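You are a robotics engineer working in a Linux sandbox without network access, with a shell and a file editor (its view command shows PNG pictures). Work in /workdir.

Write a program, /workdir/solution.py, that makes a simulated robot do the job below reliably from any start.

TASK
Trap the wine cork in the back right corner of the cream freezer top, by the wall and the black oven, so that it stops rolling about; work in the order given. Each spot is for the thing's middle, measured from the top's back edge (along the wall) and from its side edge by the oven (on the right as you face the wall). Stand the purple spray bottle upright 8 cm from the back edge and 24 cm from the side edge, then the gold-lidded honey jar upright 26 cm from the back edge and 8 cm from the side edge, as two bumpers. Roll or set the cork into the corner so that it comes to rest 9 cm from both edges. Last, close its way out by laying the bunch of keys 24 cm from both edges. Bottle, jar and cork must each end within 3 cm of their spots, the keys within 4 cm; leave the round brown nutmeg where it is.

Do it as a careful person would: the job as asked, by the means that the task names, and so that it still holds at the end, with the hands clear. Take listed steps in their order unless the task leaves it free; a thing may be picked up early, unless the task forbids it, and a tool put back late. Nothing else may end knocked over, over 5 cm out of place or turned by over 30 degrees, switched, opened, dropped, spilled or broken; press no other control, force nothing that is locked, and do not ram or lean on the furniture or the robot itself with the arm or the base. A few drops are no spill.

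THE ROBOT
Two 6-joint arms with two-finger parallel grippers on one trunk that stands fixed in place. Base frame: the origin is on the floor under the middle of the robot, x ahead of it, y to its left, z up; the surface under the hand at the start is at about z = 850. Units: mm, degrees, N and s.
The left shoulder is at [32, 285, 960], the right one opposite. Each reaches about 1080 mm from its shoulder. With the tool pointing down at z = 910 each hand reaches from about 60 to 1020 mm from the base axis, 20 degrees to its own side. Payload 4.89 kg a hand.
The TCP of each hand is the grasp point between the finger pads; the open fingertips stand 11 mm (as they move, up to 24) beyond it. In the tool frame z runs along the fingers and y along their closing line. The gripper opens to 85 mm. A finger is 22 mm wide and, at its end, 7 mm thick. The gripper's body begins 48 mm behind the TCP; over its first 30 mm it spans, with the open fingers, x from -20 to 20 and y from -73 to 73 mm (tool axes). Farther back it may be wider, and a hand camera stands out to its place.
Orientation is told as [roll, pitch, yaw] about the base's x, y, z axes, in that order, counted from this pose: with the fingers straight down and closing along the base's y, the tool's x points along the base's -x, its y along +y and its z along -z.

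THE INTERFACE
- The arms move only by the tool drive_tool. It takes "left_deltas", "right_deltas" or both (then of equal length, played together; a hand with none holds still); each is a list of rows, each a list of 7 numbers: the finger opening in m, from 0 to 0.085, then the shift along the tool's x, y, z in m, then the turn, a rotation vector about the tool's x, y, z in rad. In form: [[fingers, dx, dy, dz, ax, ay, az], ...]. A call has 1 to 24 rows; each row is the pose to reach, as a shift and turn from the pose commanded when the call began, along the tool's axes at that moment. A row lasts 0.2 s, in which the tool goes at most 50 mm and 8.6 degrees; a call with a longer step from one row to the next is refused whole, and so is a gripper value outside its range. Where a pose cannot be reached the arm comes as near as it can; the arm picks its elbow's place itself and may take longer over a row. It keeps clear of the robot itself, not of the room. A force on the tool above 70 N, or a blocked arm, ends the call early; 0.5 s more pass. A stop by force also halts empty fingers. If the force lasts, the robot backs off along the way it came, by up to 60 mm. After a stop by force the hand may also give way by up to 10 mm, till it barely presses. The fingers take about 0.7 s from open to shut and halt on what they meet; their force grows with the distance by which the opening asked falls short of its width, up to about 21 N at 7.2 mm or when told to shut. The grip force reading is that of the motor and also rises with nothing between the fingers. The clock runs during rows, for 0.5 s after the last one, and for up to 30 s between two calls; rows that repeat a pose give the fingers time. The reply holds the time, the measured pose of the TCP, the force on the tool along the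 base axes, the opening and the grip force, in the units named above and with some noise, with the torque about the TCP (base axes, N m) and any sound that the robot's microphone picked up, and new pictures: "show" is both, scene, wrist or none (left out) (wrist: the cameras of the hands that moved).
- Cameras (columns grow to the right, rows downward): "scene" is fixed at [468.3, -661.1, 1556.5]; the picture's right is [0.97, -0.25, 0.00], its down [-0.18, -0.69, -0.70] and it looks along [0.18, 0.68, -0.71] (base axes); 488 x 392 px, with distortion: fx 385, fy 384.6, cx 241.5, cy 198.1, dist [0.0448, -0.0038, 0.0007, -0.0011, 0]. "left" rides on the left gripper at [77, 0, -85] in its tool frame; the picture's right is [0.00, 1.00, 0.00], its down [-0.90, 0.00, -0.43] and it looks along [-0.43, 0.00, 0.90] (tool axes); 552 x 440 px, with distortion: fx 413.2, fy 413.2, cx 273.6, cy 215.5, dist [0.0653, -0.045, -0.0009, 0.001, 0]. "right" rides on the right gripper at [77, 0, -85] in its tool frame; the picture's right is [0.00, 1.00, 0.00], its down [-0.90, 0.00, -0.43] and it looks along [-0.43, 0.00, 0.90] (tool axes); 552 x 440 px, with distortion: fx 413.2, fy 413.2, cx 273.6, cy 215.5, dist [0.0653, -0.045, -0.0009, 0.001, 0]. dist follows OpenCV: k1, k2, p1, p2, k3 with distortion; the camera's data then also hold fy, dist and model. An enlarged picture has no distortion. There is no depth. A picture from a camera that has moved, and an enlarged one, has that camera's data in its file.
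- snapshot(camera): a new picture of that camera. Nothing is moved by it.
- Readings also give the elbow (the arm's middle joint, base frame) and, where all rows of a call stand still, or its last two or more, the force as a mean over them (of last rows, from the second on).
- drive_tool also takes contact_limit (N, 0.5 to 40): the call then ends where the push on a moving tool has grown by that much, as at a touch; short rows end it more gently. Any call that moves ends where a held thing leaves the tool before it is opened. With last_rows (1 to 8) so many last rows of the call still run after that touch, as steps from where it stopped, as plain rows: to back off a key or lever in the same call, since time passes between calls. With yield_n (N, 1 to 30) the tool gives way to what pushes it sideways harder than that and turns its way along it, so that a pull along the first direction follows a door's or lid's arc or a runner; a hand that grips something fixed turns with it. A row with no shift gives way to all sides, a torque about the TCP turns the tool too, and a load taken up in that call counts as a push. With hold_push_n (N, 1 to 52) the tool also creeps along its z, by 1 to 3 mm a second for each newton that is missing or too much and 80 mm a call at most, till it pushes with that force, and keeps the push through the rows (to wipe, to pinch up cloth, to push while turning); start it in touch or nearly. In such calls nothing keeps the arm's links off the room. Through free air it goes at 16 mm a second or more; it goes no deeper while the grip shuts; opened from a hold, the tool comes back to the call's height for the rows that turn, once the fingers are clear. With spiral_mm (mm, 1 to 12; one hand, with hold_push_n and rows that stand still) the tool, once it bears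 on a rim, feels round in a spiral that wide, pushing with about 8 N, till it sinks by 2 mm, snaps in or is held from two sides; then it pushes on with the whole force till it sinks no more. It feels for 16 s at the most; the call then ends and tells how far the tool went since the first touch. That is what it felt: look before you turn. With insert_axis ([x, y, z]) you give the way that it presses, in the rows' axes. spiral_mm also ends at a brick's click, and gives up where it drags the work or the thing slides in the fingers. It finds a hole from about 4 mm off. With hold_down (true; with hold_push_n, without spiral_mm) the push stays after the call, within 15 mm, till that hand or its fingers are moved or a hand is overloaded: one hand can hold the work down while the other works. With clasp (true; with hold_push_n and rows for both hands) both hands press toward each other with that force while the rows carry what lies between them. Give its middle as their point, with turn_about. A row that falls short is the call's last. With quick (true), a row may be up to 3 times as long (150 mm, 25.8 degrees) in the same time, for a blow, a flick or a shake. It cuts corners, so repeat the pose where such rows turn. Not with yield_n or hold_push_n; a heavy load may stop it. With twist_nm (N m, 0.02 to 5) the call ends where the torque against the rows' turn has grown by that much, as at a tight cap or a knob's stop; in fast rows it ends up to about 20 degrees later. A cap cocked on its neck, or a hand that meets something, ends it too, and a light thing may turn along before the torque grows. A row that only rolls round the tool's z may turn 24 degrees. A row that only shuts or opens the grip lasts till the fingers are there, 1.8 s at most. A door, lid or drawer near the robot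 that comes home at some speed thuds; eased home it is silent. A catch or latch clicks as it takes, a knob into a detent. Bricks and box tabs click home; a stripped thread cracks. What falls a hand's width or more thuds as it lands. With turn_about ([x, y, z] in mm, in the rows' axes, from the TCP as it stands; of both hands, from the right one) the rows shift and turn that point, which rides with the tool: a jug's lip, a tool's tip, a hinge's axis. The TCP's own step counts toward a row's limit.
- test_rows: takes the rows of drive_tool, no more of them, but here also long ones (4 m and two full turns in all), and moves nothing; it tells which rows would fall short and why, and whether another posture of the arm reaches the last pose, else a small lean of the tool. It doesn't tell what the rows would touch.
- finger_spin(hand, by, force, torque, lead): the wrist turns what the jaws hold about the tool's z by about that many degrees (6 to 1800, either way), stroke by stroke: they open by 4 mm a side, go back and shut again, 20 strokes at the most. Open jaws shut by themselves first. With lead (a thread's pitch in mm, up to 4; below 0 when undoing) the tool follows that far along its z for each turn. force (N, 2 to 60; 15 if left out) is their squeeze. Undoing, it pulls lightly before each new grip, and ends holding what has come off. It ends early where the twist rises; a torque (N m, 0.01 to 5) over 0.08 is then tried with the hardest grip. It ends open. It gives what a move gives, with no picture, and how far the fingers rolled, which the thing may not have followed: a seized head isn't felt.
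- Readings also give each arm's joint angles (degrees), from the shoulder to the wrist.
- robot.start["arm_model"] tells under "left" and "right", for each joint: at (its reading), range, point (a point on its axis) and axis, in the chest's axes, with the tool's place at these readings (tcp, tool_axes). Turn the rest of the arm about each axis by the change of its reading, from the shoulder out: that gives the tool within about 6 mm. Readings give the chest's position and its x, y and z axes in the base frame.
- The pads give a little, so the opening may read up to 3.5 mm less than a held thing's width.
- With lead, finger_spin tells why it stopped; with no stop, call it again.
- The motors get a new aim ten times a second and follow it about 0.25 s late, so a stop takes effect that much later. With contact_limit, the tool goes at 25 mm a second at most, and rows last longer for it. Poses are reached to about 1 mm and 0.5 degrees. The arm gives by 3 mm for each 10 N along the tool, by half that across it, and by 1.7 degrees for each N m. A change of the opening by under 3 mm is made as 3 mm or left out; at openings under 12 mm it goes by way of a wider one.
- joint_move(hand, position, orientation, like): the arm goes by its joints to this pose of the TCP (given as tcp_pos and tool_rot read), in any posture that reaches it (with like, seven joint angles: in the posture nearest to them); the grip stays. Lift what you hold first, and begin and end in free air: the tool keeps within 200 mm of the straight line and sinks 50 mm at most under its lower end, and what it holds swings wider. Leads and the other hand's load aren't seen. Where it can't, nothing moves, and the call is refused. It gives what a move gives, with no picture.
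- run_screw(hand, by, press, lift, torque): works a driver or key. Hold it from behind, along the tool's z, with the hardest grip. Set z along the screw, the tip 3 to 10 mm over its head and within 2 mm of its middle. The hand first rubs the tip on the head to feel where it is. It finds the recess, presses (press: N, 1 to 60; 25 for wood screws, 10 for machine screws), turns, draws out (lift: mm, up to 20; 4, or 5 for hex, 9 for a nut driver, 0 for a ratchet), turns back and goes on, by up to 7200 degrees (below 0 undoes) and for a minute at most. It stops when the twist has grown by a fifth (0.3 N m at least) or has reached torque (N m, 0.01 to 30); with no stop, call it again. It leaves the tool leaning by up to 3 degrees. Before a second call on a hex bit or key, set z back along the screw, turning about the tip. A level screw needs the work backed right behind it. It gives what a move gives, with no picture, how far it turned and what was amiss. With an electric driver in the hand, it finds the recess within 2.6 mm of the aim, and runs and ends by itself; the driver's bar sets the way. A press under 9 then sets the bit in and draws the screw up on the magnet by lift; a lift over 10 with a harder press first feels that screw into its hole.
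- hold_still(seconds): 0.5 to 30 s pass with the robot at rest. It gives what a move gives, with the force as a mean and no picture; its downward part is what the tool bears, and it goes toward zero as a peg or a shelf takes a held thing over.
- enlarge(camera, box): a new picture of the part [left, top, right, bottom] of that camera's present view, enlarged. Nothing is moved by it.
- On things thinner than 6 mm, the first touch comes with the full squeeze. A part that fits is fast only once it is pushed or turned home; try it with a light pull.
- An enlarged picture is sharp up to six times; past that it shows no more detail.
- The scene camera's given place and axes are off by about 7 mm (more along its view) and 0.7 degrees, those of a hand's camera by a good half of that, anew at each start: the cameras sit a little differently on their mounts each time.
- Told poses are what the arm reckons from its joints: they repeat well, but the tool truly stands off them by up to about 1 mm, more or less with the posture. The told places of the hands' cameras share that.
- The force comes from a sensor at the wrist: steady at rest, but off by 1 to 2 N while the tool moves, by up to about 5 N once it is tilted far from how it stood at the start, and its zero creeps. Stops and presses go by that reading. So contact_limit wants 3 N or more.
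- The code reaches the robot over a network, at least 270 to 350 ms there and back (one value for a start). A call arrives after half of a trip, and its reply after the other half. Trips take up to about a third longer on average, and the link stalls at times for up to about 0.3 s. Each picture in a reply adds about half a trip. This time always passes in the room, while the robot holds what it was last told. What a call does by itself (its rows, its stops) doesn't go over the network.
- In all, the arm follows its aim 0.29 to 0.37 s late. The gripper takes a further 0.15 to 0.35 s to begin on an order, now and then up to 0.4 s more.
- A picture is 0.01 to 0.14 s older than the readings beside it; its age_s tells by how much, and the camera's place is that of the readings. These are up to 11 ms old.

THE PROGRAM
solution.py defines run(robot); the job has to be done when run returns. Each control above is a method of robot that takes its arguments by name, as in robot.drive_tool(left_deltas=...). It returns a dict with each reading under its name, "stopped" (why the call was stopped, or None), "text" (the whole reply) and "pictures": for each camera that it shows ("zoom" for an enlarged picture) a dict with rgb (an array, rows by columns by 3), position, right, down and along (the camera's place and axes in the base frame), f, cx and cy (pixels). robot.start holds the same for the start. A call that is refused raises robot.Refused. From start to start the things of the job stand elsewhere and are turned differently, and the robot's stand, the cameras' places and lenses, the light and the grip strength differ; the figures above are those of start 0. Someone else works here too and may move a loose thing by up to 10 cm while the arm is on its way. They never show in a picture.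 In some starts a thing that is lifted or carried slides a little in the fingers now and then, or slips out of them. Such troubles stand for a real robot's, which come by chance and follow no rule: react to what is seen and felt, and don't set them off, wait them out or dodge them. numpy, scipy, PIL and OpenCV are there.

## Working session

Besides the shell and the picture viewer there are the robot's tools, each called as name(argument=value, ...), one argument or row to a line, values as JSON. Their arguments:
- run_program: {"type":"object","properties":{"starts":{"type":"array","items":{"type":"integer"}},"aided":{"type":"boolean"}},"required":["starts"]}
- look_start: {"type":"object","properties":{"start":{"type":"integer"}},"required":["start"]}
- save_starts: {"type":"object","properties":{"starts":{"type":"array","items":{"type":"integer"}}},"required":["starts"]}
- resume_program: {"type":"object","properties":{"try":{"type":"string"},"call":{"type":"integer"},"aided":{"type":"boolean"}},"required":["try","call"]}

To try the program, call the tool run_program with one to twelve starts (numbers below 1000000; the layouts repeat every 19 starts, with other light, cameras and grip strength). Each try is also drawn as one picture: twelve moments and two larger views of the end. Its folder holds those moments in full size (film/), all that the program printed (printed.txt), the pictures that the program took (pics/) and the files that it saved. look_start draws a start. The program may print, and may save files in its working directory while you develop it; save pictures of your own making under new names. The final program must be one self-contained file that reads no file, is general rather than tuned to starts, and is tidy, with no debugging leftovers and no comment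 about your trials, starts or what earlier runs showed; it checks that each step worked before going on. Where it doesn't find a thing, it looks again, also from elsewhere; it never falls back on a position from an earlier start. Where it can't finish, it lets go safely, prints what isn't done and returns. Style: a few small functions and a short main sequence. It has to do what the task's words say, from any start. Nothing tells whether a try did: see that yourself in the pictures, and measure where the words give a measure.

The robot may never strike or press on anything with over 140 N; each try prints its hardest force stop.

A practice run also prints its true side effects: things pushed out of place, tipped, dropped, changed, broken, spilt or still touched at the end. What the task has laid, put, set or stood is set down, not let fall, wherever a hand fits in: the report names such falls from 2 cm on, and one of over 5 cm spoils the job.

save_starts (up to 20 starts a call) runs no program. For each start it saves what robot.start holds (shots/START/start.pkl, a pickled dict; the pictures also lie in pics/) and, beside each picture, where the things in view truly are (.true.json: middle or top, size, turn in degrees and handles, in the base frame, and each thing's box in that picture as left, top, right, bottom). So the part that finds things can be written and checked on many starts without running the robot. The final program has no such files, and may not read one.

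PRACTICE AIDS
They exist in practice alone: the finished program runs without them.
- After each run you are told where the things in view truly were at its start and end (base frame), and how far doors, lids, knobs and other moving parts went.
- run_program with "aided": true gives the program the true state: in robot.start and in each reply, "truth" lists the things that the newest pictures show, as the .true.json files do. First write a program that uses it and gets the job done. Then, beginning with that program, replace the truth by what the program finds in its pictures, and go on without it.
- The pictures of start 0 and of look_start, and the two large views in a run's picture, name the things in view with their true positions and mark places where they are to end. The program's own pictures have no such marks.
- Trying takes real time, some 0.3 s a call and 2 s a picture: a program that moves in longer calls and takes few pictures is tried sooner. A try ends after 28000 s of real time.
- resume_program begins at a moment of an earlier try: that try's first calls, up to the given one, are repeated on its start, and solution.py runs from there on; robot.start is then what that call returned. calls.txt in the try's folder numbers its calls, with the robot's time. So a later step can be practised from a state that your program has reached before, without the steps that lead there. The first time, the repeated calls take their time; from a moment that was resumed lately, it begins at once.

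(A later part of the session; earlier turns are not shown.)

run_program(
  starts=[19,20,21,23,24,25,26,28,30,31,32,34],
)

```text
start 19: the program ran to its end; ended at 328 s after 113 calls; force stops 0; side effects: none; picture: runs/009_start19/film.png
truly, at the start (base frame, mm): spray bottle middle [830.0, -195.0, 943.0], turned -38.0 degrees; freezer top top [661.0, -39.0, 850.0], turned -135.0 degrees; honey jar middle [553.0, -182.0, 900.0], turned -147.0 degrees; cork middle [692.0, -106.0, 860.0], turned 2.0 degrees; key bunch middle [755.0, 177.0, 856.0], turned -99.0 degrees; spray trigger middle [806.0, -177.0, 991.0], turned to -0.0 degrees (shut 0.0, open 20.0); nutmeg middle [704.0, -244.0, 858.0], turned -135.0 degrees; eighth door key middle [719.0, 146.0, 855.0], turned to 0.0 degrees (shut -14.0, open 14.0); seventh door key middle [718.0, 153.0, 851.0], turned to 0.0 degrees (shut -14.0, open 14.0); fifth door key middle [742.0, 121.0, 855.0], turned to 0.0 degrees (shut -14.0, open 14.0); sixth door key middle [754.0, 120.0, 858.0], turned to 0.0 degrees (shut -14.0, open 14.0); fourth door key middle [749.0, 120.0, 851.0], turned to 0.0 degrees (shut -14.0, open 14.0); third door key middle [783.0, 154.0, 858.0], turned to -0.0 degrees (shut -14.0, open 14.0); second door key middle [782.0, 138.0, 855.0], turned to -0.0 degrees (shut -14.0, open 14.0); first door key middle [784.0, 147.0, 851.0], turned to 0.0 degrees (shut -14.0, open 14.0)
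truly, at the end (base frame, mm): spray bottle middle [841.0, 87.0, 943.0], turned 5.0 degrees; freezer top top [661.0, -39.0, 850.0], turned -135.0 degrees; honey jar middle [831.0, -156.0, 900.0], turned -148.0 degrees; cork middle [934.0, -30.0, 861.0], turned 25.0 degrees; key bunch middle [735.0, -13.0, 856.0], turned -105.0 degrees
truly, parts that move: spray trigger turns from 0 (shut) to 20 (open) degrees: -0 at the start, -0 to -0 on the way, -0 at the end; eighth door key turns from -14 (shut) to 14 (open) degrees: 0 at the start, -0.1 to 0 on the way, -0.1 at the end; seventh door key turns from -14 (shut) to 14 (open) degrees: 0 at the start, -0.1 to 0 on the way, -0.1 at the end; fifth door key turns from -14 (shut) to 14 (open) degrees: 0 at the start, -0.1 to 0 on the way, -0.1 at the end; sixth door key turns from -14 (shut) to 14 (open) degrees: 0 at the start, -0.1 to 0 on the way, -0.1 at the end; fourth door key turns from -14 (shut) to 14 (open) degrees: 0 at the start, -0.2 to 0 on the way, -0.2 at the end; third door key turns from -14 (shut) to 14 (open) degrees: -0 at the start, -0 to -0 on the way, -0 at the end; second door key turns from -14 (shut) to 14 (open) degrees: -0 at the start, -0.1 to -0 on the way, -0.1 at the end

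start 20: the program ran to its end; ended at 327 s after 115 calls; force stops 0; side effects: none; picture: runs/009_start20/film.png
truly, at the start (base frame, mm): spray bottle middle [765.0, 90.0, 943.0], turned -26.0 degrees; freezer top top [661.0, -39.0, 850.0], turned -135.0 degrees; honey jar middle [442.0, -149.0, 900.0], turned 11.0 degrees; cork middle [562.0, -301.0, 860.0], turned -79.0 degrees; key bunch middle [680.0, 162.0, 856.0], turned -102.0 degrees; spray trigger middle [739.0, 102.0, 991.0], turned to -0.0 degrees (shut 0.0, open 20.0); nutmeg middle [628.0, -320.0, 858.0], turned -135.0 degrees; eighth door key middle [641.0, 133.0, 855.0], turned to 0.0 degrees (shut -14.0, open 14.0); seventh door key middle [641.0, 140.0, 851.0], turned to 0.0 degrees (shut -14.0, open 14.0); fifth door key middle [663.0, 107.0, 855.0], turned to 0.0 degrees (shut -14.0, open 14.0); sixth door key middle [675.0, 105.0, 858.0], turned to 0.0 degrees (shut -14.0, open 14.0); fourth door key middle [670.0, 105.0, 851.0], turned to 0.0 degrees (shut -14.0, open 14.0); third door key middle [706.0, 137.0, 858.0], turned to -0.0 degrees (shut -14.0, open 14.0); second door key middle [704.0, 122.0, 855.0], turned to -0.0 degrees (shut -14.0, open 14.0); first door key middle [707.0, 131.0, 851.0], turned to 0.0 degrees (shut -14.0, open 14.0)
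truly, at the end (base frame, mm): spray bottle middle [833.0, 85.0, 943.0], turned 6.0 degrees; freezer top top [661.0, -39.0, 850.0], turned -135.0 degrees; honey jar middle [824.0, -157.0, 900.0], turned 10.0 degrees; cork middle [926.0, -35.0, 861.0], turned -155.0 degrees; key bunch middle [728.0, -14.0, 856.0], turned -105.0 degrees; nutmeg middle [628.0, -320.0, 858.0], turned -135.0 degrees
truly, parts that move: spray trigger turns from 0 (shut) to 20 (open) degrees: -0 at the start, -0 to -0 on the way, -0 at the end; eighth door key turns from -14 (shut) to 14 (open) degrees: 0 at the start, -0.1 to 0 on the way, -0.1 at the end; seventh door key turns from -14 (shut) to 14 (open) degrees: 0 at the start, -0.2 to 0 on the way, -0.2 at the end; fifth door key turns from -14 (shut) to 14 (open) degrees: 0 at the start, -0.1 to 0 on the way, -0.1 at the end; sixth door key turns from -14 (shut) to 14 (open) degrees: 0 at the start, -0.1 to 0 on the way, -0.1 at the end; fourth door key turns from -14 (shut) to 14 (open) degrees: 0 at the start, -0.5 to 0 on the way, -0.5 at the end; third door key turns from -14 (shut) to 14 (open) degrees: -0 at the start, -0 to -0 on the way, 0 at the end; second door key turns from -14 (shut) to 14 (open) degrees: -0 at the start, -0.1 to -0 on the way, -0.1 at the end

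start 21: the program ran to its end; ended at 345 s after 116 calls; force stops 0; side effects: none; picture: runs/009_start21/film.png
truly, at the start (base frame, mm): spray bottle middle [757.0, 13.0, 943.0], turned -144.0 degrees; freezer top top [697.0, -74.0, 850.0], turned -135.0 degrees; honey jar middle [542.0, -77.0, 900.0], turned 126.0 degrees; cork middle [651.0, -132.0, 860.0], turned 30.0 degrees; key bunch middle [643.0, 222.0, 856.0], turned -110.0 degrees; eighth door key middle [601.0, 198.0, 855.0], turned to 0.0 degrees (shut -14.0, open 14.0); seventh door key middle [602.0, 205.0, 851.0], turned to 0.0 degrees (shut -14.0, open 14.0); fifth door key middle [620.0, 169.0, 855.0], turned to 0.0 degrees (shut -14.0, open 14.0); sixth door key middle [631.0, 166.0, 858.0], turned to 0.0 degrees (shut -14.0, open 14.0); fourth door key middle [626.0, 167.0, 851.0], turned to 0.0 degrees (shut -14.0, open 14.0); third door key middle [666.0, 194.0, 858.0], turned to -0.0 degrees (shut -14.0, open 14.0); second door key middle [662.0, 179.0, 855.0], turned to -0.0 degrees (shut -14.0, open 14.0); first door key middle [666.0, 187.0, 851.0], turned to 0.0 degrees (shut -14.0, open 14.0); spray trigger middle [780.0, 31.0, 991.0], turned to -0.0 degrees (shut 0.0, open 20.0); nutmeg middle [678.0, -341.0, 858.0], turned -135.0 degrees
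truly, at the end (base frame, mm): spray bottle middle [877.0, 50.0, 943.0], turned -165.0 degrees; freezer top top [697.0, -74.0, 850.0], turned -135.0 degrees; honey jar middle [861.0, -191.0, 900.0], turned 130.0 degrees; cork middle [965.0, -70.0, 861.0], turned 35.0 degrees; key bunch middle [766.0, -50.0, 856.0], turned -105.0 degrees; nutmeg middle [678.0, -341.0, 858.0], turned -135.0 degrees
truly, parts that move: eighth door key turns from -14 (shut) to 14 (open) degrees: 0 at the start, 0 to 0 on the way, 0 at the end; seventh door key turns from -14 (shut) to 14 (open) degrees: 0 at the start, -0.1 to 0 on the way, -0.1 at the end; fifth door key turns from -14 (shut) to 14 (open) degrees: 0 at the start, 0 to 0 on the way, 0 at the end; sixth door key turns from -14 (shut) to 14 (open) degrees: 0 at the start, 0 to 0 on the way, 0 at the end; fourth door key turns from -14 (shut) to 14 (open) degrees: 0 at the start, 0 to 0 on the way, 0 at the end; third door key turns from -14 (shut) to 14 (open) degrees: -0 at the start, -0 to -0 on the way, -0 at the end; second door key turns from -14 (shut) to 14 (open) degrees: -0 at the start, -0 to -0 on the way, 0 at the end; first door key turns from -14 (shut) to 14 (open) degrees: 0 at the start, -0.1 to 0 on the way, -0.1 at the end

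start 23: the program ran to its end; ended at 354 s after 127 calls; force stops 0; side effects: none; picture: runs/009_start23/film.png
truly, at the start (base frame, mm): spray bottle middle [970.0, -78.0, 943.0], turned 53.0 degrees; freezer top top [697.0, -4.0, 850.0], turned -135.0 degrees; honey jar middle [419.0, -82.0, 900.0], turned -29.0 degrees; cork middle [583.0, -8.0, 860.0], turned -118.0 degrees; key bunch middle [563.0, 192.0, 856.0], turned -91.0 degrees; third door key middle [594.0, 173.0, 858.0], turned to -0.0 degrees (shut -14.0, open 14.0); first door key middle [596.0, 167.0, 851.0], turned to 0.0 degrees (shut -14.0, open 14.0); second door key middle [595.0, 157.0, 855.0], turned to -0.0 degrees (shut -14.0, open 14.0); seventh door key middle [529.0, 163.0, 851.0], turned to 0.0 degrees (shut -14.0, open 14.0); eighth door key middle [531.0, 156.0, 855.0], turned to 0.0 degrees (shut -14.0, open 14.0); sixth door key middle [570.0, 136.0, 858.0], turned to 0.0 degrees (shut -14.0, open 14.0); fifth door key middle [558.0, 135.0, 855.0], turned to 0.0 degrees (shut -14.0, open 14.0); fourth door key middle [565.0, 134.0, 851.0], turned to 0.0 degrees (shut -14.0, open 14.0); nutmeg middle [671.0, -276.0, 858.0], turned -135.0 degrees
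truly, at the end (base frame, mm): spray bottle middle [871.0, 117.0, 943.0], turned 15.0 degrees; freezer top top [697.0, -4.0, 850.0], turned -135.0 degrees; honey jar middle [860.0, -121.0, 900.0], turned -31.0 degrees; cork middle [974.0, 6.0, 861.0], turned -164.0 degrees; key bunch middle [761.0, 20.0, 856.0], turned -85.0 degrees; nutmeg middle [671.0, -276.0, 858.0], turned -135.0 degrees
truly, parts that move: third door key turns from -14 (shut) to 14 (open) degrees: -0 at the start, -0 to -0 on the way, -0 at the end; first door key turns from -14 (shut) to 14 (open) degrees: 0 at the start, 0 to 0.2 on the way, 0.1 at the end; second door key turns from -14 (shut) to 14 (open) degrees: -0 at the start, -0 to -0 on the way, 0 at the end; seventh door key turns from -14 (shut) to 14 (open) degrees: 0 at the start, -1.2 to 0 on the way, -1.2 at the end; eighth door key turns from -14 (shut) to 14 (open) degrees: 0 at the start, 0 to 0 on the way, -0 at the end; sixth door key turns from -14 (shut) to 14 (open) degrees: 0 at the start, 0 to 0 on the way, 0 at the end; fifth door key turns from -14 (shut) to 14 (open) degrees: 0 at the start, 0 to 0 on the way, 0 at the end; fourth door key turns from -14 (shut) to 14 (open) degrees: 0 at the start, -0.9 to 0 on the way, -0.9 at the end
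Trying again: the jar is no longer where it was.

start 24: the program ran to its end; ended at 391 s after 144 calls; force stops 0; side effects: none; picture: runs/009_start24/film.png
truly, at the start (base frame, mm): spray bottle middle [973.0, -13.0, 943.0], turned -97.0 degrees; freezer top top [732.0, -39.0, 850.0], turned -135.0 degrees; honey jar middle [585.0, -112.0, 900.0], turned -118.0 degrees; cork middle [643.0, 64.0, 860.0], turned -138.0 degrees; key bunch middle [774.0, 171.0, 856.0], turned -82.0 degrees; seventh door key middle [745.0, 137.0, 851.0], turned to 0.0 degrees (shut -14.0, open 14.0); eighth door key middle [748.0, 131.0, 855.0], turned to 0.0 degrees (shut -14.0, open 14.0); nutmeg middle [786.0, -233.0, 858.0], turned -135.0 degrees; third door key middle [807.0, 157.0, 858.0], turned to -0.0 degrees (shut -14.0, open 14.0); fifth door key middle [778.0, 114.0, 855.0], turned to 0.0 degrees (shut -14.0, open 14.0); first door key middle [810.0, 152.0, 851.0], turned to 0.0 degrees (shut -14.0, open 14.0); sixth door key middle [789.0, 117.0, 858.0], turned to 0.0 degrees (shut -14.0, open 14.0); second door key middle [811.0, 142.0, 855.0], turned to -0.0 degrees (shut -14.0, open 14.0); fourth door key middle [784.0, 115.0, 851.0], turned to 0.0 degrees (shut -14.0, open 14.0)
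truly, at the end (base frame, mm): spray bottle middle [914.0, 84.0, 943.0], turned -125.0 degrees; freezer top top [732.0, -39.0, 850.0], turned -135.0 degrees; honey jar middle [900.0, -156.0, 900.0], turned -120.0 degrees; cork middle [1011.0, -29.0, 861.0], turned -165.0 degrees; key bunch middle [805.0, -18.0, 856.0], turned -104.0 degrees
truly, parts that move: seventh door key turns from -14 (shut) to 14 (open) degrees: 0 at the start, -0.1 to 0.8 on the way, 0.1 at the end; eighth door key turns from -14 (shut) to 14 (open) degrees: 0 at the start, 0 to 0.6 on the way, 0.6 at the end; third door key turns from -14 (shut) to 14 (open) degrees: -0 at the start, -0.4 to -0 on the way, -0.3 at the end; fifth door key turns from -14 (shut) to 14 (open) degrees: 0 at the start, 0 to 0.5 on the way, 0.1 at the end; first door key turns from -14 (shut) to 14 (open) degrees: 0 at the start, -0.2 to 14 on the way, 13.9 at the end; sixth door key turns from -14 (shut) to 14 (open) degrees: 0 at the start, 0 to 2.3 on the way, 2.3 at the end; second door key turns from -14 (shut) to 14 (open) degrees: -0 at the start, -0 to 0.1 on the way, 0.1 at the end; fourth door key turns from -14 (shut) to 14 (open) degrees: 0 at the start, -0.2 to 3.6 on the way, 3.6 at the end
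Trying again: the cork is no longer where it was.
Trying again: the left arm stopped: stopped in row 13 (left hand): the held thing left the tool; the commanded pose is now the measured one.

start 25: the program ran to its end; ended at 382 s after 139 calls; force stops 0; side effects: none; picture: runs/009_start25/film.png
truly, at the start (base frame, mm): spray bottle middle [810.0, -214.0, 943.0], turned -56.0 degrees; freezer top top [661.0, -39.0, 850.0], turned -135.0 degrees; honey jar middle [482.0, 20.0, 900.0], turned -55.0 degrees; cork middle [693.0, -105.0, 860.0], turned -164.0 degrees; key bunch middle [647.0, 272.0, 856.0], turned -67.0 degrees; spray trigger middle [794.0, -190.0, 991.0], turned to -0.0 degrees (shut 0.0, open 20.0); nutmeg middle [621.0, -326.0, 858.0], turned -135.0 degrees; eighth door key middle [632.0, 227.0, 855.0], turned to 0.0 degrees (shut -14.0, open 14.0); seventh door key middle [628.0, 232.0, 851.0], turned to 0.0 degrees (shut -14.0, open 14.0); fifth door key middle [665.0, 218.0, 855.0], turned to 0.0 degrees (shut -14.0, open 14.0); sixth door key middle [675.0, 223.0, 858.0], turned to 0.0 degrees (shut -14.0, open 14.0); fourth door key middle [671.0, 220.0, 851.0], turned to 0.0 degrees (shut -14.0, open 14.0); third door key middle [682.0, 267.0, 858.0], turned to -0.0 degrees (shut -14.0, open 14.0); second door key middle [690.0, 253.0, 855.0], turned to -0.0 degrees (shut -14.0, open 14.0); first door key middle [687.0, 262.0, 851.0], turned to 0.0 degrees (shut -14.0, open 14.0); oven door middle [975.0, -520.0, 1052.0], turned to 0.0 degrees (shut 0.0, open 88.0)
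truly, at the end (base frame, mm): spray bottle middle [841.0, 86.0, 943.0], turned 5.0 degrees; freezer top top [661.0, -39.0, 850.0], turned -135.0 degrees; honey jar middle [829.0, -155.0, 900.0], turned -57.0 degrees; cork middle [931.0, -32.0, 861.0], turned -155.0 degrees; key bunch middle [724.0, -15.0, 856.0], turned -76.0 degrees; nutmeg middle [621.0, -326.0, 858.0], turned -135.0 degrees
truly, parts that move: spray trigger turns from 0 (shut) to 20 (open) degrees: -0 at the start, -0 to -0 on the way, -0 at the end; eighth door key turns from -14 (shut) to 14 (open) degrees: 0 at the start, -1.7 to 0 on the way, -1.7 at the end; seventh door key turns from -14 (shut) to 14 (open) degrees: 0 at the start, -14 to 0 on the way, -14 at the end; fifth door key turns from -14 (shut) to 14 (open) degrees: 0 at the start, -0.9 to 0 on the way, -0.9 at the end; sixth door key turns from -14 (shut) to 14 (open) degrees: 0 at the start, -0.2 to 1.5 on the way, 1.4 at the end; fourth door key turns from -14 (shut) to 14 (open) degrees: 0 at the start, -1.7 to 14 on the way, 13.5 at the end; third door key turns from -14 (shut) to 14 (open) degrees: -0 at the start, -4.6 to -0 on the way, -4.6 at the end; second door key turns from -14 (shut) to 14 (open) degrees: -0 at the start, -0.2 to 0.7 on the way, 0.6 at the end
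Trying again: the jar is no longer where it was.
Trying again: the left arm stopped: stopped in row 10 (left hand): the held thing left the tool; the commanded pose is now the measured one.

start 26: the program ran to its end; ended at 338 s after 117 calls; force stops 0; side effects: none; picture: runs/009_start26/film.png
truly, at the start (base frame, mm): spray bottle middle [989.0, -10.0, 943.0], turned 9.0 degrees; freezer top top [661.0, -39.0, 850.0], turned -135.0 degrees; honey jar middle [407.0, -54.0, 900.0], turned -16.0 degrees; cork middle [653.0, -138.0, 860.0], turned -53.0 degrees; key bunch middle [585.0, 175.0, 856.0], turned -107.0 degrees; nutmeg middle [633.0, -315.0, 858.0], turned -135.0 degrees; eighth door key middle [544.0, 149.0, 855.0], turned to 0.0 degrees (shut -14.0, open 14.0); seventh door key middle [544.0, 156.0, 851.0], turned to 0.0 degrees (shut -14.0, open 14.0); fifth door key middle [564.0, 121.0, 855.0], turned to 0.0 degrees (shut -14.0, open 14.0); sixth door key middle [575.0, 119.0, 858.0], turned to 0.0 degrees (shut -14.0, open 14.0); third door key middle [609.0, 148.0, 858.0], turned to -0.0 degrees (shut -14.0, open 14.0); fourth door key middle [570.0, 119.0, 851.0], turned to 0.0 degrees (shut -14.0, open 14.0); second door key middle [606.0, 133.0, 855.0], turned to -0.0 degrees (shut -14.0, open 14.0); first door key middle [609.0, 141.0, 851.0], turned to 0.0 degrees (shut -14.0, open 14.0); dishwasher power button middle [679.0, -540.0, 768.0], slid to -0.0 (shut 0.0, open 3.0)
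truly, at the end (base frame, mm): spray bottle middle [840.0, 86.0, 943.0], turned 5.0 degrees; freezer top top [661.0, -39.0, 850.0], turned -135.0 degrees; honey jar middle [827.0, -155.0, 900.0], turned -18.0 degrees; cork middle [934.0, -32.0, 861.0], turned -145.0 degrees; key bunch middle [733.0, -16.0, 856.0], turned -104.0 degrees; nutmeg middle [633.0, -315.0, 858.0], turned -135.0 degrees
truly, parts that move: eighth door key turns from -14 (shut) to 14 (open) degrees: 0 at the start, 0 to 0 on the way, 0 at the end; seventh door key turns from -14 (shut) to 14 (open) degrees: 0 at the start, -0.2 to 0 on the way, -0.2 at the end; fifth door key turns from -14 (shut) to 14 (open) degrees: 0 at the start, 0 to 0 on the way, 0 at the end; sixth door key turns from -14 (shut) to 14 (open) degrees: 0 at the start, 0 to 0 on the way, 0 at the end; third door key turns from -14 (shut) to 14 (open) degrees: -0 at the start, -0 to -0 on the way, 0 at the end; fourth door key turns from -14 (shut) to 14 (open) degrees: 0 at the start, -0.3 to 0 on the way, -0.2 at the end; second door key turns from -14 (shut) to 14 (open) degrees: -0 at the start, -0 to -0 on the way, 0 at the end; first door key turns from -14 (shut) to 14 (open) degrees: 0 at the start, -0.2 to 0 on the way, -0 at the end

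start 28: the program ran to its end; ended at 328 s after 111 calls; force stops 0; side effects: none; picture: runs/009_start28/film.png
truly, at the start (base frame, mm): spray bottle middle [796.0, -97.0, 943.0], turned -49.0 degrees; freezer top top [661.0, -109.0, 850.0], turned -135.0 degrees; honey jar middle [392.0, -114.0, 900.0], turned -67.0 degrees; cork middle [596.0, -182.0, 860.0], turned -135.0 degrees; key bunch middle [642.0, 128.0, 856.0], turned -94.0 degrees; eighth door key middle [608.0, 94.0, 855.0], turned to 0.0 degrees (shut -14.0, open 14.0); seventh door key middle [606.0, 100.0, 851.0], turned to 0.0 degrees (shut -14.0, open 14.0); nutmeg middle [616.0, -403.0, 858.0], turned -135.0 degrees; fifth door key middle [633.0, 71.0, 855.0], turned to 0.0 degrees (shut -14.0, open 14.0); sixth door key middle [645.0, 71.0, 858.0], turned to 0.0 degrees (shut -14.0, open 14.0); third door key middle [671.0, 107.0, 858.0], turned to -0.0 degrees (shut -14.0, open 14.0); fourth door key middle [640.0, 70.0, 851.0], turned to 0.0 degrees (shut -14.0, open 14.0); second door key middle [671.0, 91.0, 855.0], turned to -0.0 degrees (shut -14.0, open 14.0); first door key middle [673.0, 101.0, 851.0], turned to 0.0 degrees (shut -14.0, open 14.0); spray trigger middle [777.0, -75.0, 991.0], turned to -0.0 degrees (shut 0.0, open 20.0)
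truly, at the end (base frame, mm): spray bottle middle [836.0, 15.0, 943.0], turned -15.0 degrees; freezer top top [661.0, -109.0, 850.0], turned -135.0 degrees; honey jar middle [826.0, -227.0, 900.0], turned -65.0 degrees; key bunch middle [728.0, -88.0, 856.0], turned -95.0 degrees; nutmeg middle [616.0, -403.0, 858.0], turned -135.0 degrees
truly, parts that move: eighth door key turns from -14 (shut) to 14 (open) degrees: 0 at the start, -0.1 to 0 on the way, -0.1 at the end; seventh door key turns from -14 (shut) to 14 (open) degrees: 0 at the start, -0.1 to 0 on the way, -0.1 at the end; fifth door key turns from -14 (shut) to 14 (open) degrees: 0 at the start, -0.2 to 0 on the way, -0.2 at the end; sixth door key turns from -14 (shut) to 14 (open) degrees: 0 at the start, -0.2 to 0 on the way, -0.2 at the end; third door key turns from -14 (shut) to 14 (open) degrees: -0 at the start, -0 to -0 on the way, -0 at the end; fourth door key turns from -14 (shut) to 14 (open) degrees: 0 at the start, -0.4 to 0 on the way, -0.4 at the end; second door key turns from -14 (shut) to 14 (open) degrees: -0 at the start, -0.1 to -0 on the way, -0.1 at the end; first door key turns from -14 (shut) to 14 (open) degrees: 0 at the start, -0.2 to 0 on the way, -0.2 at the end

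start 30: the program ran to its end; ended at 360 s after 125 calls; force stops 0; side effects: none; picture: runs/009_start30/film.png
truly, at the start (base frame, mm): spray bottle middle [857.0, -74.0, 943.0], turned 75.0 degrees; freezer top top [732.0, -39.0, 850.0], turned -135.0 degrees; honey jar middle [482.0, 52.0, 900.0], turned 74.0 degrees; cork middle [750.0, 60.0, 860.0], turned 178.0 degrees; key bunch middle [684.0, 195.0, 856.0], turned -72.0 degrees; seventh door key middle [662.0, 157.0, 851.0], turned to 0.0 degrees (shut -14.0, open 14.0); eighth door key middle [666.0, 151.0, 855.0], turned to 0.0 degrees (shut -14.0, open 14.0); third door key middle [719.0, 187.0, 858.0], turned to -0.0 degrees (shut -14.0, open 14.0); first door key middle [723.0, 182.0, 851.0], turned to 0.0 degrees (shut -14.0, open 14.0); second door key middle [725.0, 173.0, 855.0], turned to -0.0 degrees (shut -14.0, open 14.0); sixth door key middle [708.0, 144.0, 858.0], turned to 0.0 degrees (shut -14.0, open 14.0); fifth door key middle [698.0, 139.0, 855.0], turned to 0.0 degrees (shut -14.0, open 14.0); fourth door key middle [704.0, 141.0, 851.0], turned to 0.0 degrees (shut -14.0, open 14.0); spray trigger middle [850.0, -102.0, 991.0], turned to -0.0 degrees (shut 0.0, open 20.0); nutmeg middle [799.0, -220.0, 858.0], turned -135.0 degrees
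truly, at the end (base frame, mm): spray bottle middle [908.0, 85.0, 943.0], turned 35.0 degrees; freezer top top [732.0, -39.0, 850.0], turned -135.0 degrees; honey jar middle [896.0, -156.0, 900.0], turned 69.0 degrees; cork middle [1006.0, -29.0, 861.0], turned -165.0 degrees; key bunch middle [789.0, -16.0, 856.0], turned -66.0 degrees
truly, parts that move: seventh door key turns from -14 (shut) to 14 (open) degrees: 0 at the start, -0.4 to 0 on the way, -0.4 at the end; eighth door key turns from -14 (shut) to 14 (open) degrees: 0 at the start, 0 to 0 on the way, -0 at the end; third door key turns from -14 (shut) to 14 (open) degrees: -0 at the start, -0 to -0 on the way, -0 at the end; first door key turns from -14 (shut) to 14 (open) degrees: 0 at the start, -0.1 to 0.3 on the way, 0.3 at the end; second door key turns from -14 (shut) to 14 (open) degrees: -0 at the start, -0 to -0 on the way, -0 at the end; sixth door key turns from -14 (shut) to 14 (open) degrees: 0 at the start, 0 to 0 on the way, -0 at the end; fifth door key turns from -14 (shut) to 14 (open) degrees: 0 at the start, 0 to 0 on the way, -0 at the end; fourth door key turns from -14 (shut) to 14 (open) degrees: 0 at the start, -0.4 to 0 on the way, -0.4 at the end
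Trying again: the jar is no longer where it was.

start 31: the program ran to its end; ended at 368 s after 128 calls; force stops 0; side effects: none; picture: runs/009_start31/film.png
truly, at the start (base frame, mm): spray bottle middle [658.0, -125.0, 943.0], turned 148.0 degrees; freezer top top [661.0, -39.0, 850.0], turned -135.0 degrees; honey jar middle [465.0, -37.0, 900.0], turned 30.0 degrees; cork middle [400.0, -141.0, 860.0], turned -84.0 degrees; key bunch middle [681.0, 184.0, 856.0], turned -82.0 degrees; spray trigger middle [683.0, -141.0, 991.0], turned to -0.0 degrees (shut 0.0, open 20.0); eighth door key middle [654.0, 144.0, 855.0], turned to 0.0 degrees (shut -14.0, open 14.0); seventh door key middle [652.0, 150.0, 851.0], turned to 0.0 degrees (shut -14.0, open 14.0); fifth door key middle [684.0, 127.0, 855.0], turned to 0.0 degrees (shut -14.0, open 14.0); sixth door key middle [695.0, 129.0, 858.0], turned to 0.0 degrees (shut -14.0, open 14.0); nutmeg middle [620.0, -328.0, 858.0], turned -135.0 degrees; fourth door key middle [691.0, 127.0, 851.0], turned to 0.0 degrees (shut -14.0, open 14.0); third door key middle [713.0, 170.0, 858.0], turned to -0.0 degrees (shut -14.0, open 14.0); second door key middle [717.0, 155.0, 855.0], turned to -0.0 degrees (shut -14.0, open 14.0); first door key middle [717.0, 164.0, 851.0], turned to 0.0 degrees (shut -14.0, open 14.0)
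truly, at the end (base frame, mm): spray bottle middle [839.0, 85.0, 943.0], turned -175.0 degrees; freezer top top [661.0, -39.0, 850.0], turned -135.0 degrees; honey jar middle [824.0, -155.0, 900.0], turned 30.0 degrees; cork middle [949.0, -21.0, 861.0], turned -145.0 degrees; key bunch middle [722.0, -14.0, 856.0], turned -76.0 degrees; nutmeg middle [620.0, -328.0, 858.0], turned -135.0 degrees
truly, parts that move: spray trigger turns from 0 (shut) to 20 (open) degrees: -0 at the start, -0 to -0 on the way, -0 at the end; eighth door key turns from -14 (shut) to 14 (open) degrees: 0 at the start, 0 to 0 on the way, -0 at the end; seventh door key turns from -14 (shut) to 14 (open) degrees: 0 at the start, -0.3 to 0 on the way, -0.3 at the end; fifth door key turns from -14 (shut) to 14 (open) degrees: 0 at the start, 0 to 0 on the way, -0 at the end; sixth door key turns from -14 (shut) to 14 (open) degrees: 0 at the start, 0 to 0 on the way, -0 at the end; fourth door key turns from -14 (shut) to 14 (open) degrees: 0 at the start, -0.2 to 0 on the way, -0.2 at the end; third door key turns from -14 (shut) to 14 (open) degrees: -0 at the start, -0 to -0 on the way, 0 at the end; second door key turns from -14 (shut) to 14 (open) degrees: -0 at the start, -0 to -0 on the way, -0 at the end
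Trying again: the right arm stopped: stopped in row 7 (right hand): the held thing left the tool; the commanded pose is now the measured one.

start 32: the program ran to its end; ended at 484 s after 180 calls; force stops 0; side effects: none; picture: runs/009_start32/film.png
truly, at the start (base frame, mm): spray bottle middle [677.0, -49.0, 943.0], turned -2.0 degrees; freezer top top [661.0, -39.0, 850.0], turned -135.0 degrees; honey jar middle [502.0, -81.0, 900.0], turned -3.0 degrees; cork middle [532.0, 45.0, 860.0], turned 131.0 degrees; key bunch middle [576.0, 197.0, 856.0], turned -76.0 degrees; spray trigger middle [648.0, -47.0, 991.0], turned to -0.0 degrees (shut 0.0, open 20.0); seventh door key middle [550.0, 160.0, 851.0], turned to 0.0 degrees (shut -14.0, open 14.0); eighth door key middle [554.0, 154.0, 855.0], turned to 0.0 degrees (shut -14.0, open 14.0); third door key middle [610.0, 187.0, 858.0], turned to -0.0 degrees (shut -14.0, open 14.0); first door key middle [614.0, 181.0, 851.0], turned to 0.0 degrees (shut -14.0, open 14.0); second door key middle [615.0, 172.0, 855.0], turned to -0.0 degrees (shut -14.0, open 14.0); sixth door key middle [596.0, 144.0, 858.0], turned to 0.0 degrees (shut -14.0, open 14.0); fifth door key middle [585.0, 141.0, 855.0], turned to 0.0 degrees (shut -14.0, open 14.0); fourth door key middle [592.0, 142.0, 851.0], turned to 0.0 degrees (shut -14.0, open 14.0); nutmeg middle [626.0, -230.0, 858.0], turned -135.0 degrees
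truly, at the end (base frame, mm): spray bottle middle [835.0, 83.0, 943.0], turned 5.0 degrees; freezer top top [661.0, -39.0, 850.0], turned -135.0 degrees; honey jar middle [826.0, -156.0, 900.0], turned -5.0 degrees; cork middle [925.0, -34.0, 861.0], turned -155.0 degrees; key bunch middle [722.0, -15.0, 856.0], turned -75.0 degrees; nutmeg middle [626.0, -230.0, 858.0], turned -135.0 degrees
truly, parts that move: spray trigger turns from 0 (shut) to 20 (open) degrees: -0 at the start, -0 to -0 on the way, -0 at the end; seventh door key turns from -14 (shut) to 14 (open) degrees: 0 at the start, -0.3 to 0 on the way, -0.3 at the end; eighth door key turns from -14 (shut) to 14 (open) degrees: 0 at the start, -0.2 to 0 on the way, -0.2 at the end; third door key turns from -14 (shut) to 14 (open) degrees: -0 at the start, -0.1 to -0 on the way, -0.1 at the end; first door key turns from -14 (shut) to 14 (open) degrees: 0 at the start, -0.1 to 0 on the way, -0.1 at the end; second door key turns from -14 (shut) to 14 (open) degrees: -0 at the start, -0.3 to -0 on the way, -0.3 at the end; sixth door key turns from -14 (shut) to 14 (open) degrees: 0 at the start, -8.6 to 0 on the way, -8.6 at the end; fifth door key turns from -14 (shut) to 14 (open) degrees: 0 at the start, -0.3 to 0 on the way, -0.3 at the end
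Trying again: the left arm stopped: stopped in row 3 (left hand): the force on the tool changed by as much as was asked; the commanded pose now lies on the row's line, as far along as the tool got.
Trying again: the right arm stopped: stopped in row 3 (right hand): the held thing left the tool; the commanded pose is now the measured one.
Trying again: the right arm stopped: stopped in row 7 (right hand): the force on the tool changed by as much as was asked; the commanded pose now lies on the row's line, as far along as the tool got.
Trying again: the right arm stopped: stopped in row 7 (right hand): the force on the tool changed by as much as was asked; the commanded pose now lies on the row's line, as far along as the tool got.

start 34: the program ran to its end; ended at 458 s after 173 calls; force stops 0; side effects: none; picture: runs/009_start34/film.png
truly, at the start (base frame, mm): spray bottle middle [940.0, -62.0, 943.0], turned -53.0 degrees; freezer top top [661.0, -39.0, 850.0], turned -135.0 degrees; honey jar middle [394.0, 15.0, 900.0], turned 35.0 degrees; cork middle [679.0, -10.0, 860.0], turned 90.0 degrees; key bunch middle [524.0, 164.0, 856.0], turned -70.0 degrees; third door key middle [559.0, 158.0, 858.0], turned to -0.0 degrees (shut -14.0, open 14.0); nutmeg middle [700.0, -303.0, 858.0], turned -135.0 degrees; second door key middle [566.0, 144.0, 855.0], turned to -0.0 degrees (shut -14.0, open 14.0); sixth door key middle [550.0, 114.0, 858.0], turned to 0.0 degrees (shut -14.0, open 14.0); first door key middle [564.0, 153.0, 851.0], turned to 0.0 degrees (shut -14.0, open 14.0); eighth door key middle [507.0, 120.0, 855.0], turned to 0.0 degrees (shut -14.0, open 14.0); seventh door key middle [503.0, 125.0, 851.0], turned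 to 0.0 degrees (shut -14.0, open 14.0); fifth door key middle [540.0, 109.0, 855.0], turned to 0.0 degrees (shut -14.0, open 14.0); fourth door key middle [546.0, 111.0, 851.0], turned to 0.0 degrees (shut -14.0, open 14.0)
truly, at the end (base frame, mm): spray bottle middle [835.0, 85.0, 943.0], turned -25.0 degrees; freezer top top [661.0, -39.0, 850.0], turned -135.0 degrees; honey jar middle [826.0, -155.0, 900.0], turned 25.0 degrees; cork middle [938.0, -29.0, 860.0], turned 25.0 degrees; key bunch middle [720.0, -16.0, 856.0], turned -65.0 degrees
truly, parts that move: third door key turns from -14 (shut) to 14 (open) degrees: -0 at the start, -0 to -0 on the way, -0 at the end; second door key turns from -14 (shut) to 14 (open) degrees: -0 at the start, -0.1 to -0 on the way, -0.1 at the end; sixth door key turns from -14 (shut) to 14 (open) degrees: 0 at the start, -0.1 to 0 on the way, -0.1 at the end; first door key turns from -14 (shut) to 14 (open) degrees: 0 at the start, -0.3 to 0 on the way, -0.3 at the end; eighth door key turns from -14 (shut) to 14 (open) degrees: 0 at the start, 0 to 0 on the way, -0 at the end; seventh door key turns from -14 (shut) to 14 (open) degrees: 0 at the start, -0.1 to 0 on the way, -0.1 at the end; fifth door key turns from -14 (shut) to 14 (open) degrees: 0 at the start, -0.1 to 0 on the way, -0.1 at the end; fourth door key turns from -14 (shut) to 14 (open) degrees: 0 at the start, -0.4 to 0 on the way, -0.4 at the end
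Trying again: the left arm stopped: stopped in row 6 (left hand): the force on the tool changed by as much as was asked; the commanded pose now lies on the row's line, as far along as the tool got.
Trying again: the jar is no longer where it was.
Trying again: the right arm stopped: stopped in row 2 (right hand): the force on the tool changed by as much as was asked; the commanded pose now lies on the row's line, as far along as the tool got.
```

```bash
cd /workdir/runs; ls 009_start32; grep -n -B8 -A4 "TROUBLE" 009_start32/log.txt | cut -c1-190
```

```text
calls.txt
film
film.png
log.txt
pics
printed.txt
solution.py
views.pkl
56-left 4 [ 685.1  -49.5 1020.    -2.4   10.2] w 70.5 ff 0.1 F [0.3, 0.1, -0.2] T [-0.02, 0.03, -0.02] stop None t 104.2
57-left 3 [ 685.2  -49.4 1019.9   -2.4   10.2] w 22.0 ff 21.7 F [0.5, 0.4, 0.2] T [-0.03, 0.06, -0.01] stop None t 106.6
58-left 3 [ 684.5  -49.  1047.9   -2.4   10.2] w 22.0 ff 21.8 F [0.3, -0.1, -3.2] T [-0.01, -0.03, 0.0] stop None t 108.2
59-left 4 [ 684.6  -49.  1047.9   -2.4   10.2] w 22.0 ff 22.1 F [0.4, 0.0, -2.9] T [-0.01, 0.0, 0.01] stop None t 110.1
60-left 17 [ 697.5  -38.  1048.6   -1.6    9.9] w 22.0 ff 21.7 F [0.9, -0.3, -0.9] T [0.05, 0.0, 0.02] stop stopped in row 3 (left hand): the force on the tool changed by as much as was aske
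61-left 14 [ 697.6  -37.8 1048.3   -1.7    9.9] w 22.0 ff 21.7 F [0.2, 0.0, -1.6] T [0.0, 0.04, 0.0] stop stopped in row 3 (left hand): the force on the tool changed by as much as was asked;
62-left 3 [ 697.2  -37.7 1048.6   -1.7   10. ] w 69.9 ff 0.0 F [0.5, 0.0, 0.0] T [0.0, 0.05, 0.0] stop None t 115.8
63-left 8 [ 681.8  -37.1 1137.6   -1.7   10. ] w 69.9 ff 0.1 F [0.7, 0.2, -0.5] T [-0.02, 0.07, -0.01] stop None t 118.4
64:TROUBLE the left arm stopped: stopped in row 3 (left hand): the force on the tool changed by as much as was asked; the commanded pose now lies on the row's line, as far along as the tool 
65-left 14 [ 712.8   -9.4 1156.8   60.2  -25. ] w 84.7 ff 0.1 F [-0.6, 0.5, -0.5] T [-0.09, -0.08, 0.02] stop None t 122.2
66-view 14 left
67-    bottle [694.7 -38.7 178.3] uv [-263. -255.] fit 0.64 share 1.00
68-    jar [508.7 -79.1   7.8] uv [-423. -358.] fit 0.93 share 0.81
--
109-right 8 [501.2 -80.4 944.9   6.7   5.1] w 85.1 ff 0.0 F [0.3, 0.1, -0.1] T [-0.03, 0.04, 0.02] stop None t 186.7
110-view 22 right
111-    confirm jar [-1.2 -0.9] fit 0.81 share 0.75
112-right 4 [501.3 -80.5 944.9   6.7   5.1] w 85.1 ff 0.1 F [0.0, 0.1, 0.1] T [-0.02, 0.0, 0.02] stop None t 189.1
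113-right 3 [501.3 -80.6 945.    6.6   5.1] w 60.0 ff 21.8 F [1.3, 0.2, -0.4] T [-0.01, 0.1, 0.0] stop None t 191.7
114-right 3 [501.4 -80.5 974.6   6.7   5. ] w 0.0 ff 14.8 F [0.7, 0.2, -1.0] T [-0.03, 0.09, 0.0] stop stopped in row 3 (right hand): the held thing left the tool; the commanded pose is now 
115-right 3 [501.5 -80.5 974.9   6.6   5.1] w 85.1 ff 0.1 F [0.4, 0.4, -1.0] T [-0.06, 0.04, -0.01] stop None t 197.2
116-right 8 [ 494.2  -81.5 1064.1    6.6    5.1] w 85.1 ff 0.0 F [-0.2, 0.2, -0.5] T [-0.03, -0.02, 0.0] stop None t 199.8
117:TROUBLE the right arm stopped: stopped in row 3 (right hand): the held thing left the tool; the commanded pose is now the measured one
118-right 8 [ 531.   -81.3 1070.1   -0.2  -25.1] w 85.1 ff 0.0 F [-0.4, 1.6, 0.1] T [-0.26, -0.08, 0.11] stop None t 202.4
119-view 23 right
120-    jar [504.8 -78.2   2.1] uv [-426. -361.] fit 0.92 share 1.00
121-    cork [533.1  41.5 221.7] uv [-321. -426.] fit 0.86 share 0.50
--
180-right 14 [903.4 -46.8 962.8  24.9  15. ] w 84.7 ff 0.1 F [1.1, -0.5, -0.1] T [0.09, 0.17, 0.06] stop None t 323.2
181-view 33 right
182-    confirm cork [0.5 3.5] fit 0.88 share 1.00
183-right 6 [916.7 -37.2 909.2  24.8  15.2] w 65.9 ff 0.1 F [0.7, -0.9, -0.2] T [0.13, 0.11, 0.03] stop None t 325.9
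184-view 34 right
185-    confirm cork [-0.6  0.4] fit 0.77 share 1.00
186-right 7 [920.8 -35.2 890.7  25.2  14.3] w 65.9 ff 0.0 F [0.7, -0.5, 0.5] T [0.08, 0.2, 0.01] stop stopped in row 7 (right hand): the force on the tool changed by as much as was asked; th
187-right 7 [902.9 -46.7 962.9  25.2  15.4] w 65.9 ff 0.1 F [0.9, -0.3, -1.1] T [0.08, 0.12, 0.03] stop None t 331.0
188:TROUBLE the right arm stopped: stopped in row 7 (right hand): the force on the tool changed by as much as was asked; the commanded pose now lies on the row's line, as far along as the to
189-right 24 [ 894.2  -24.6 1061.1  164.9  -25.2] w 85.1 ff 0.1 F [-0.1, -0.7, -1.4] T [0.11, -0.07, 0.06] stop None t 336.8
190-view 35 right
191-    bottle [824.3  91.1 335.5] uv [ -80. -255.] fit 0.87 share 0.17
192-    jar [799.  -85.2   7.6] uv [-222. -149.] fit 0.91 share 0.25
--
197-right 24 [902.9 -46.9 962.3  26.   15.1] w 85.1 ff 0.1 F [0.4, -1.0, -0.6] T [0.18, 0.07, 0.06] stop None t 344.0
198-view 36 right
199-    confirm cork [0.3 3.5] fit 0.86 share 1.00
200-right 6 [916.4 -37.2 908.8  26.5  14.9] w 65.9 ff 0.1 F [-0.2, -0.6, -0.1] T [0.09, -0.01, 0.01] stop None t 346.7
201-view 37 right
202-    confirm cork [-0.2  0.1] fit 0.76 share 1.00
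203-right 7 [920.3 -35.  891.   26.5  14.6] w 65.9 ff 0.0 F [0.1, -0.2, 0.1] T [0.04, 0.14, -0.01] stop stopped in row 7 (right hand): the force on the tool changed by as much as was asked; 
204-right 7 [902.9 -47.2 962.9  26.   15.3] w 65.9 ff 0.1 F [0.1, -0.2, -2.3] T [0.1, -0.04, -0.01] stop None t 351.7
205:TROUBLE the right arm stopped: stopped in row 7 (right hand): the force on the tool changed by as much as was asked; the commanded pose now lies on the row's line, as far along as the to
206-right 24 [ 894.1  -24.4 1060.7  164.9  -25. ] w 85.1 ff 0.0 F [0.8, -1.4, -1.3] T [0.19, 0.04, 0.08] stop None t 357.6
207-view 38 right
208-    bottle [824.5  91.3   6.6] uv [ -80. -255.] fit 0.87 share 0.17
209-    jar [799.2 -85.6  11.6] uv [-222. -148.] fit 0.91 share 0.22
```

```bash
cd /workdir/runs; grep -n -B8 -A4 "TROUBLE" 009_start34/log.txt | cut -c1-190; for s in 19 20 21 23 24 25 26 28 30 31 32 34; do echo -n "$s: "; grep -h "^OFF\|OTHER" 009_start$s/log.txt | sed 's/OFF //' | tr '\n' ';'; echo; done
```

```text
53-    confirm bottle [ 0.8 -0.4] fit 0.61 share 0.78
54-left 4 [ 943.2  -64.6 1020.   -37.9   35. ] w 85.2 ff 0.0 F [0.3, -1.6, 1.8] T [0.29, 0.14, 0.14] stop None t 111.0
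55-left 3 [ 943.3  -64.7 1020.2  -37.9   35.1] w 22.0 ff 25.5 F [-0.6, -1.7, 1.5] T [0.29, 0.08, 0.18] stop None t 113.7
56-left 3 [ 943.9  -65.1 1047.8  -37.9   35.1] w 22.0 ff 25.5 F [0.7, -1.4, -1.8] T [0.21, 0.11, 0.09] stop None t 115.3
57-left 4 [ 943.9  -65.1 1048.2  -38.    35.2] w 22.0 ff 25.6 F [0.7, -1.6, -1.7] T [0.24, 0.12, 0.09] stop None t 117.2
58-left 16 [ 915.3  -25.3 1049.   -34.3   35.3] w 22.9 ff 0.2 F [-0.1, -1.6, 1.5] T [0.25, 0.11, 0.15] stop stopped in row 6 (left hand): the force on the tool changed by as much as was aske
59-left 3 [ 915.4  -25.5 1048.7  -34.2   34.9] w 85.2 ff 0.1 F [-0.3, -2.2, 0.9] T [0.31, 0.02, 0.19] stop None t 122.8
60-left 8 [ 873.     3.8 1122.1  -34.2   34.9] w 85.2 ff 0.1 F [0.6, -1.7, 1.5] T [0.29, 0.18, 0.15] stop None t 125.4
61:TROUBLE the left arm stopped: stopped in row 6 (left hand): the force on the tool changed by as much as was asked; the commanded pose now lies on the row's line, as far along as the tool 
62-left 14 [ 745.5   -2.2 1096.2 -103.1    8.3] w 85.2 ff 0.1 F [0.6, -0.6, 0.8] T [0.11, 0.07, 0.0] stop None t 129.3
63-left 14 [ 872.9  -26.1 1153.8 -179.9  -30.1] w 85.2 ff 0.0 F [-0.8, 0.2, 2.2] T [-0.02, 0.06, 0.01] stop None t 133.2
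64-view 14 left
65-    bottle [912.  -23.4 145.3] uv [ -99. -111.] fit 0.54 share 1.00
--
96-plan jar right cost 11 grip 0 [395.  13. 945.  -5.   5.] [ 825. -155.  945.   -5.    5.] vias 1 of 1932
97-right 8 [ 386.8   12.6 1035.4   -4.4    5.3] w 85.2 ff 0.1 F [1.4, -0.3, 0.0] T [0.07, 0.21, 0.01] stop None t 191.6
98-view 20 right
99-    confirm jar [-1.2  0.2] fit 0.90 share 1.00
100-right 6 [390.2  13.7 979.2  -4.9   4.6] w 85.2 ff 0.1 F [0.4, 0.0, -0.4] T [0.01, 0.07, 0.01] stop None t 194.5
101-view 21 right
102-    confirm jar [79.5 14.3] fit 0.75 share 0.69
103-right 6 [ 387.6   13.9 1035.    -4.4    5. ] w 85.2 ff 0.1 F [0.5, -0.5, -0.3] T [0.08, 0.08, -0.02] stop None t 197.4
104:TROUBLE the jar is no longer where it was
105-right 8 [ 425.1   12.6 1070.2    0.   -24.7] w 85.2 ff 0.0 F [-1.3, 1.5, -0.1] T [-0.22, -0.18, 0.08] stop None t 200.1
106-view 22 right
107-    jar [472.6  27.7   5.5] uv [-374. -458.] fit 0.87 share 1.00
108-    keys [530.6 165.7 294. ] uv [-235. -515.] fit 0.53 share 0.23
--
125-right 3 [473.6  29.  945.6  -2.4   5.1] w 60.5 ff 25.8 F [1.0, 0.3, -0.4] T [0.06, 0.13, 0.0] stop None t 218.8
126-right 3 [474.2  28.2 972.2  -2.9   5. ] w 60.5 ff 25.8 F [0.9, 0.3, -6.3] T [-0.04, 0.11, -0.02] stop None t 220.5
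127-right 4 [474.4  28.1 972.5  -2.9   5. ] w 60.5 ff 25.9 F [0.6, 0.3, -6.0] T [-0.03, 0.08, -0.02] stop None t 222.4
128-right 15 [634.1 -92.  972.7 -14.5   5.1] w 60.5 ff 24.9 F [1.0, -0.2, -5.5] T [0.03, 0.14, 0.0] stop None t 231.5
129-right 15 [652.9 -97.4 972.7 -13.2   4.8] w 60.8 ff 25.7 F [0.8, -0.3, -6.1] T [0.06, 0.11, 0.0] stop stopped in row 2 (right hand): the force on the tool changed by as much as was asked;
130-right 13 [653.3 -97.2 950.  -13.3   4.7] w 60.8 ff 25.7 F [0.1, -0.4, -4.5] T [0.08, 0.02, 0.03] stop stopped in row 12 (right hand): the force on the tool changed by as much as was aske
131-right 3 [652.7 -97.9 950.3 -13.3   4.7] w 85.2 ff 0.1 F [0.3, 0.3, 0.1] T [-0.03, 0.05, 0.0] stop None t 239.3
132-right 8 [ 645.6  -95.  1040.1  -13.2    4.6] w 85.2 ff 0.0 F [-0.8, -0.1, -0.7] T [0.03, -0.11, 0.0] stop None t 241.9
133:TROUBLE the right arm stopped: stopped in row 2 (right hand): the force on the tool changed by as much as was asked; the commanded pose now lies on the row's line, as far along as the to
134-right 8 [ 682.5 -104.6 1070.5  -14.9  -24.7] w 85.2 ff 0.1 F [-2.7, 1.2, -1.2] T [-0.14, -0.29, 0.05] stop None t 244.6
135-view 27 right
136-    jar [ 653.4 -100.1    5.5] uv [-336. -240.] fit 0.91 share 1.00
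137-    keys [504.6 148.5 328.9] uv [-266. -521.] fit 0.29 share 0.31
19: bottle 283.0;bottle 0.6;jar 276.9;jar 3.0;cork 262.1;cork 8.5;keys 190.3;keys 3.8;bottle 2.5;jar 2.4;cork 8.7;keys 2.8;
20: bottle 73.2;bottle 1.9;jar 380.4;jar 1.5;cork 462.2;cork 12.1;keys 182.8;keys 2.2;bottle 1.8;jar 2.6;cork 13.3;keys 2.2;
21: bottle 125.7;bottle 3.7;jar 337.2;jar 0.5;cork 328.5;cork 11.8;keys 296.6;keys 1.1;bottle 3.6;jar 3.3;cork 11.4;keys 2.7;
23: bottle 217.4;bottle 2.5;jar 443.7;jar 404.4;jar 0.9;cork 390.8;cork 0.8;keys 260.9;keys 2.4;bottle 4.4;jar 3.3;cork 2.4;keys 1.6;
24: bottle 119.0;bottle 5.9;jar 315.7;jar 2.3;cork 380.0;cork 330.1;cork 3.3;keys 184.8;keys 88.6;keys 0.6;bottle 5.8;jar 5.2;cork 3.9;keys 5.6;
25: bottle 305.3;bottle 5.7;jar 386.4;jar 415.8;jar 4.3;cork 257.4;cork 8.2;keys 295.4;keys 185.3;keys 2.8;bottle 3.1;jar 1.2;cork 11.4;keys 2.7;
26: bottle 178.3;bottle 2.2;jar 431.1;jar 1.7;cork 309.1;cork 8.7;keys 239.1;keys 0.9;bottle 3.5;jar 4.6;cork 9.3;keys 4.8;
28: bottle 119.8;bottle 2.4;jar 445.2;jar 1.8;cork 352.6;cork 12.3;keys 225.9;keys 2.5;bottle 2.2;jar 3.6;cork 12.3;keys 6.2;
30: bottle 164.5;bottle 2.7;jar 460.6;jar 391.2;jar 2.2;cork 271.5;cork 1.8;keys 234.0;keys 1.3;bottle 1.7;jar 1.0;cork 3.5;keys 0.8;
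31: bottle 278.9;bottle 3.3;jar 378.0;jar 3.0;cork 552.1;cork 489.0;cork 10.9;keys 199.7;keys 2.0;bottle 3.7;jar 0.6;cork 13.3;keys 1.2;
32: bottle 207.2;bottle 189.8;bottle 2.1;jar 330.5;jar 329.5;jar 1.6;cork 408.9;cork 15.4;cork 15.6;cork 15.4;keys 255.2;OTHER MOVED jar [ 824. -157.   10.] [795. -83.   2.];keys 2.1;bottle 1.6;jar 77.4;jar 1.4;cork 15.5;keys 2.9;
34: bottle 176.9;bottle 130.9;bottle 2.4;jar 461.4;jar 394.7;jar 179.9;jar 3.6;cork 258.6;cork 21.5;cork 2.6;keys 263.8;keys 3.4;bottle 2.8;jar 2.1;cork 2.1;keys 2.8;
```

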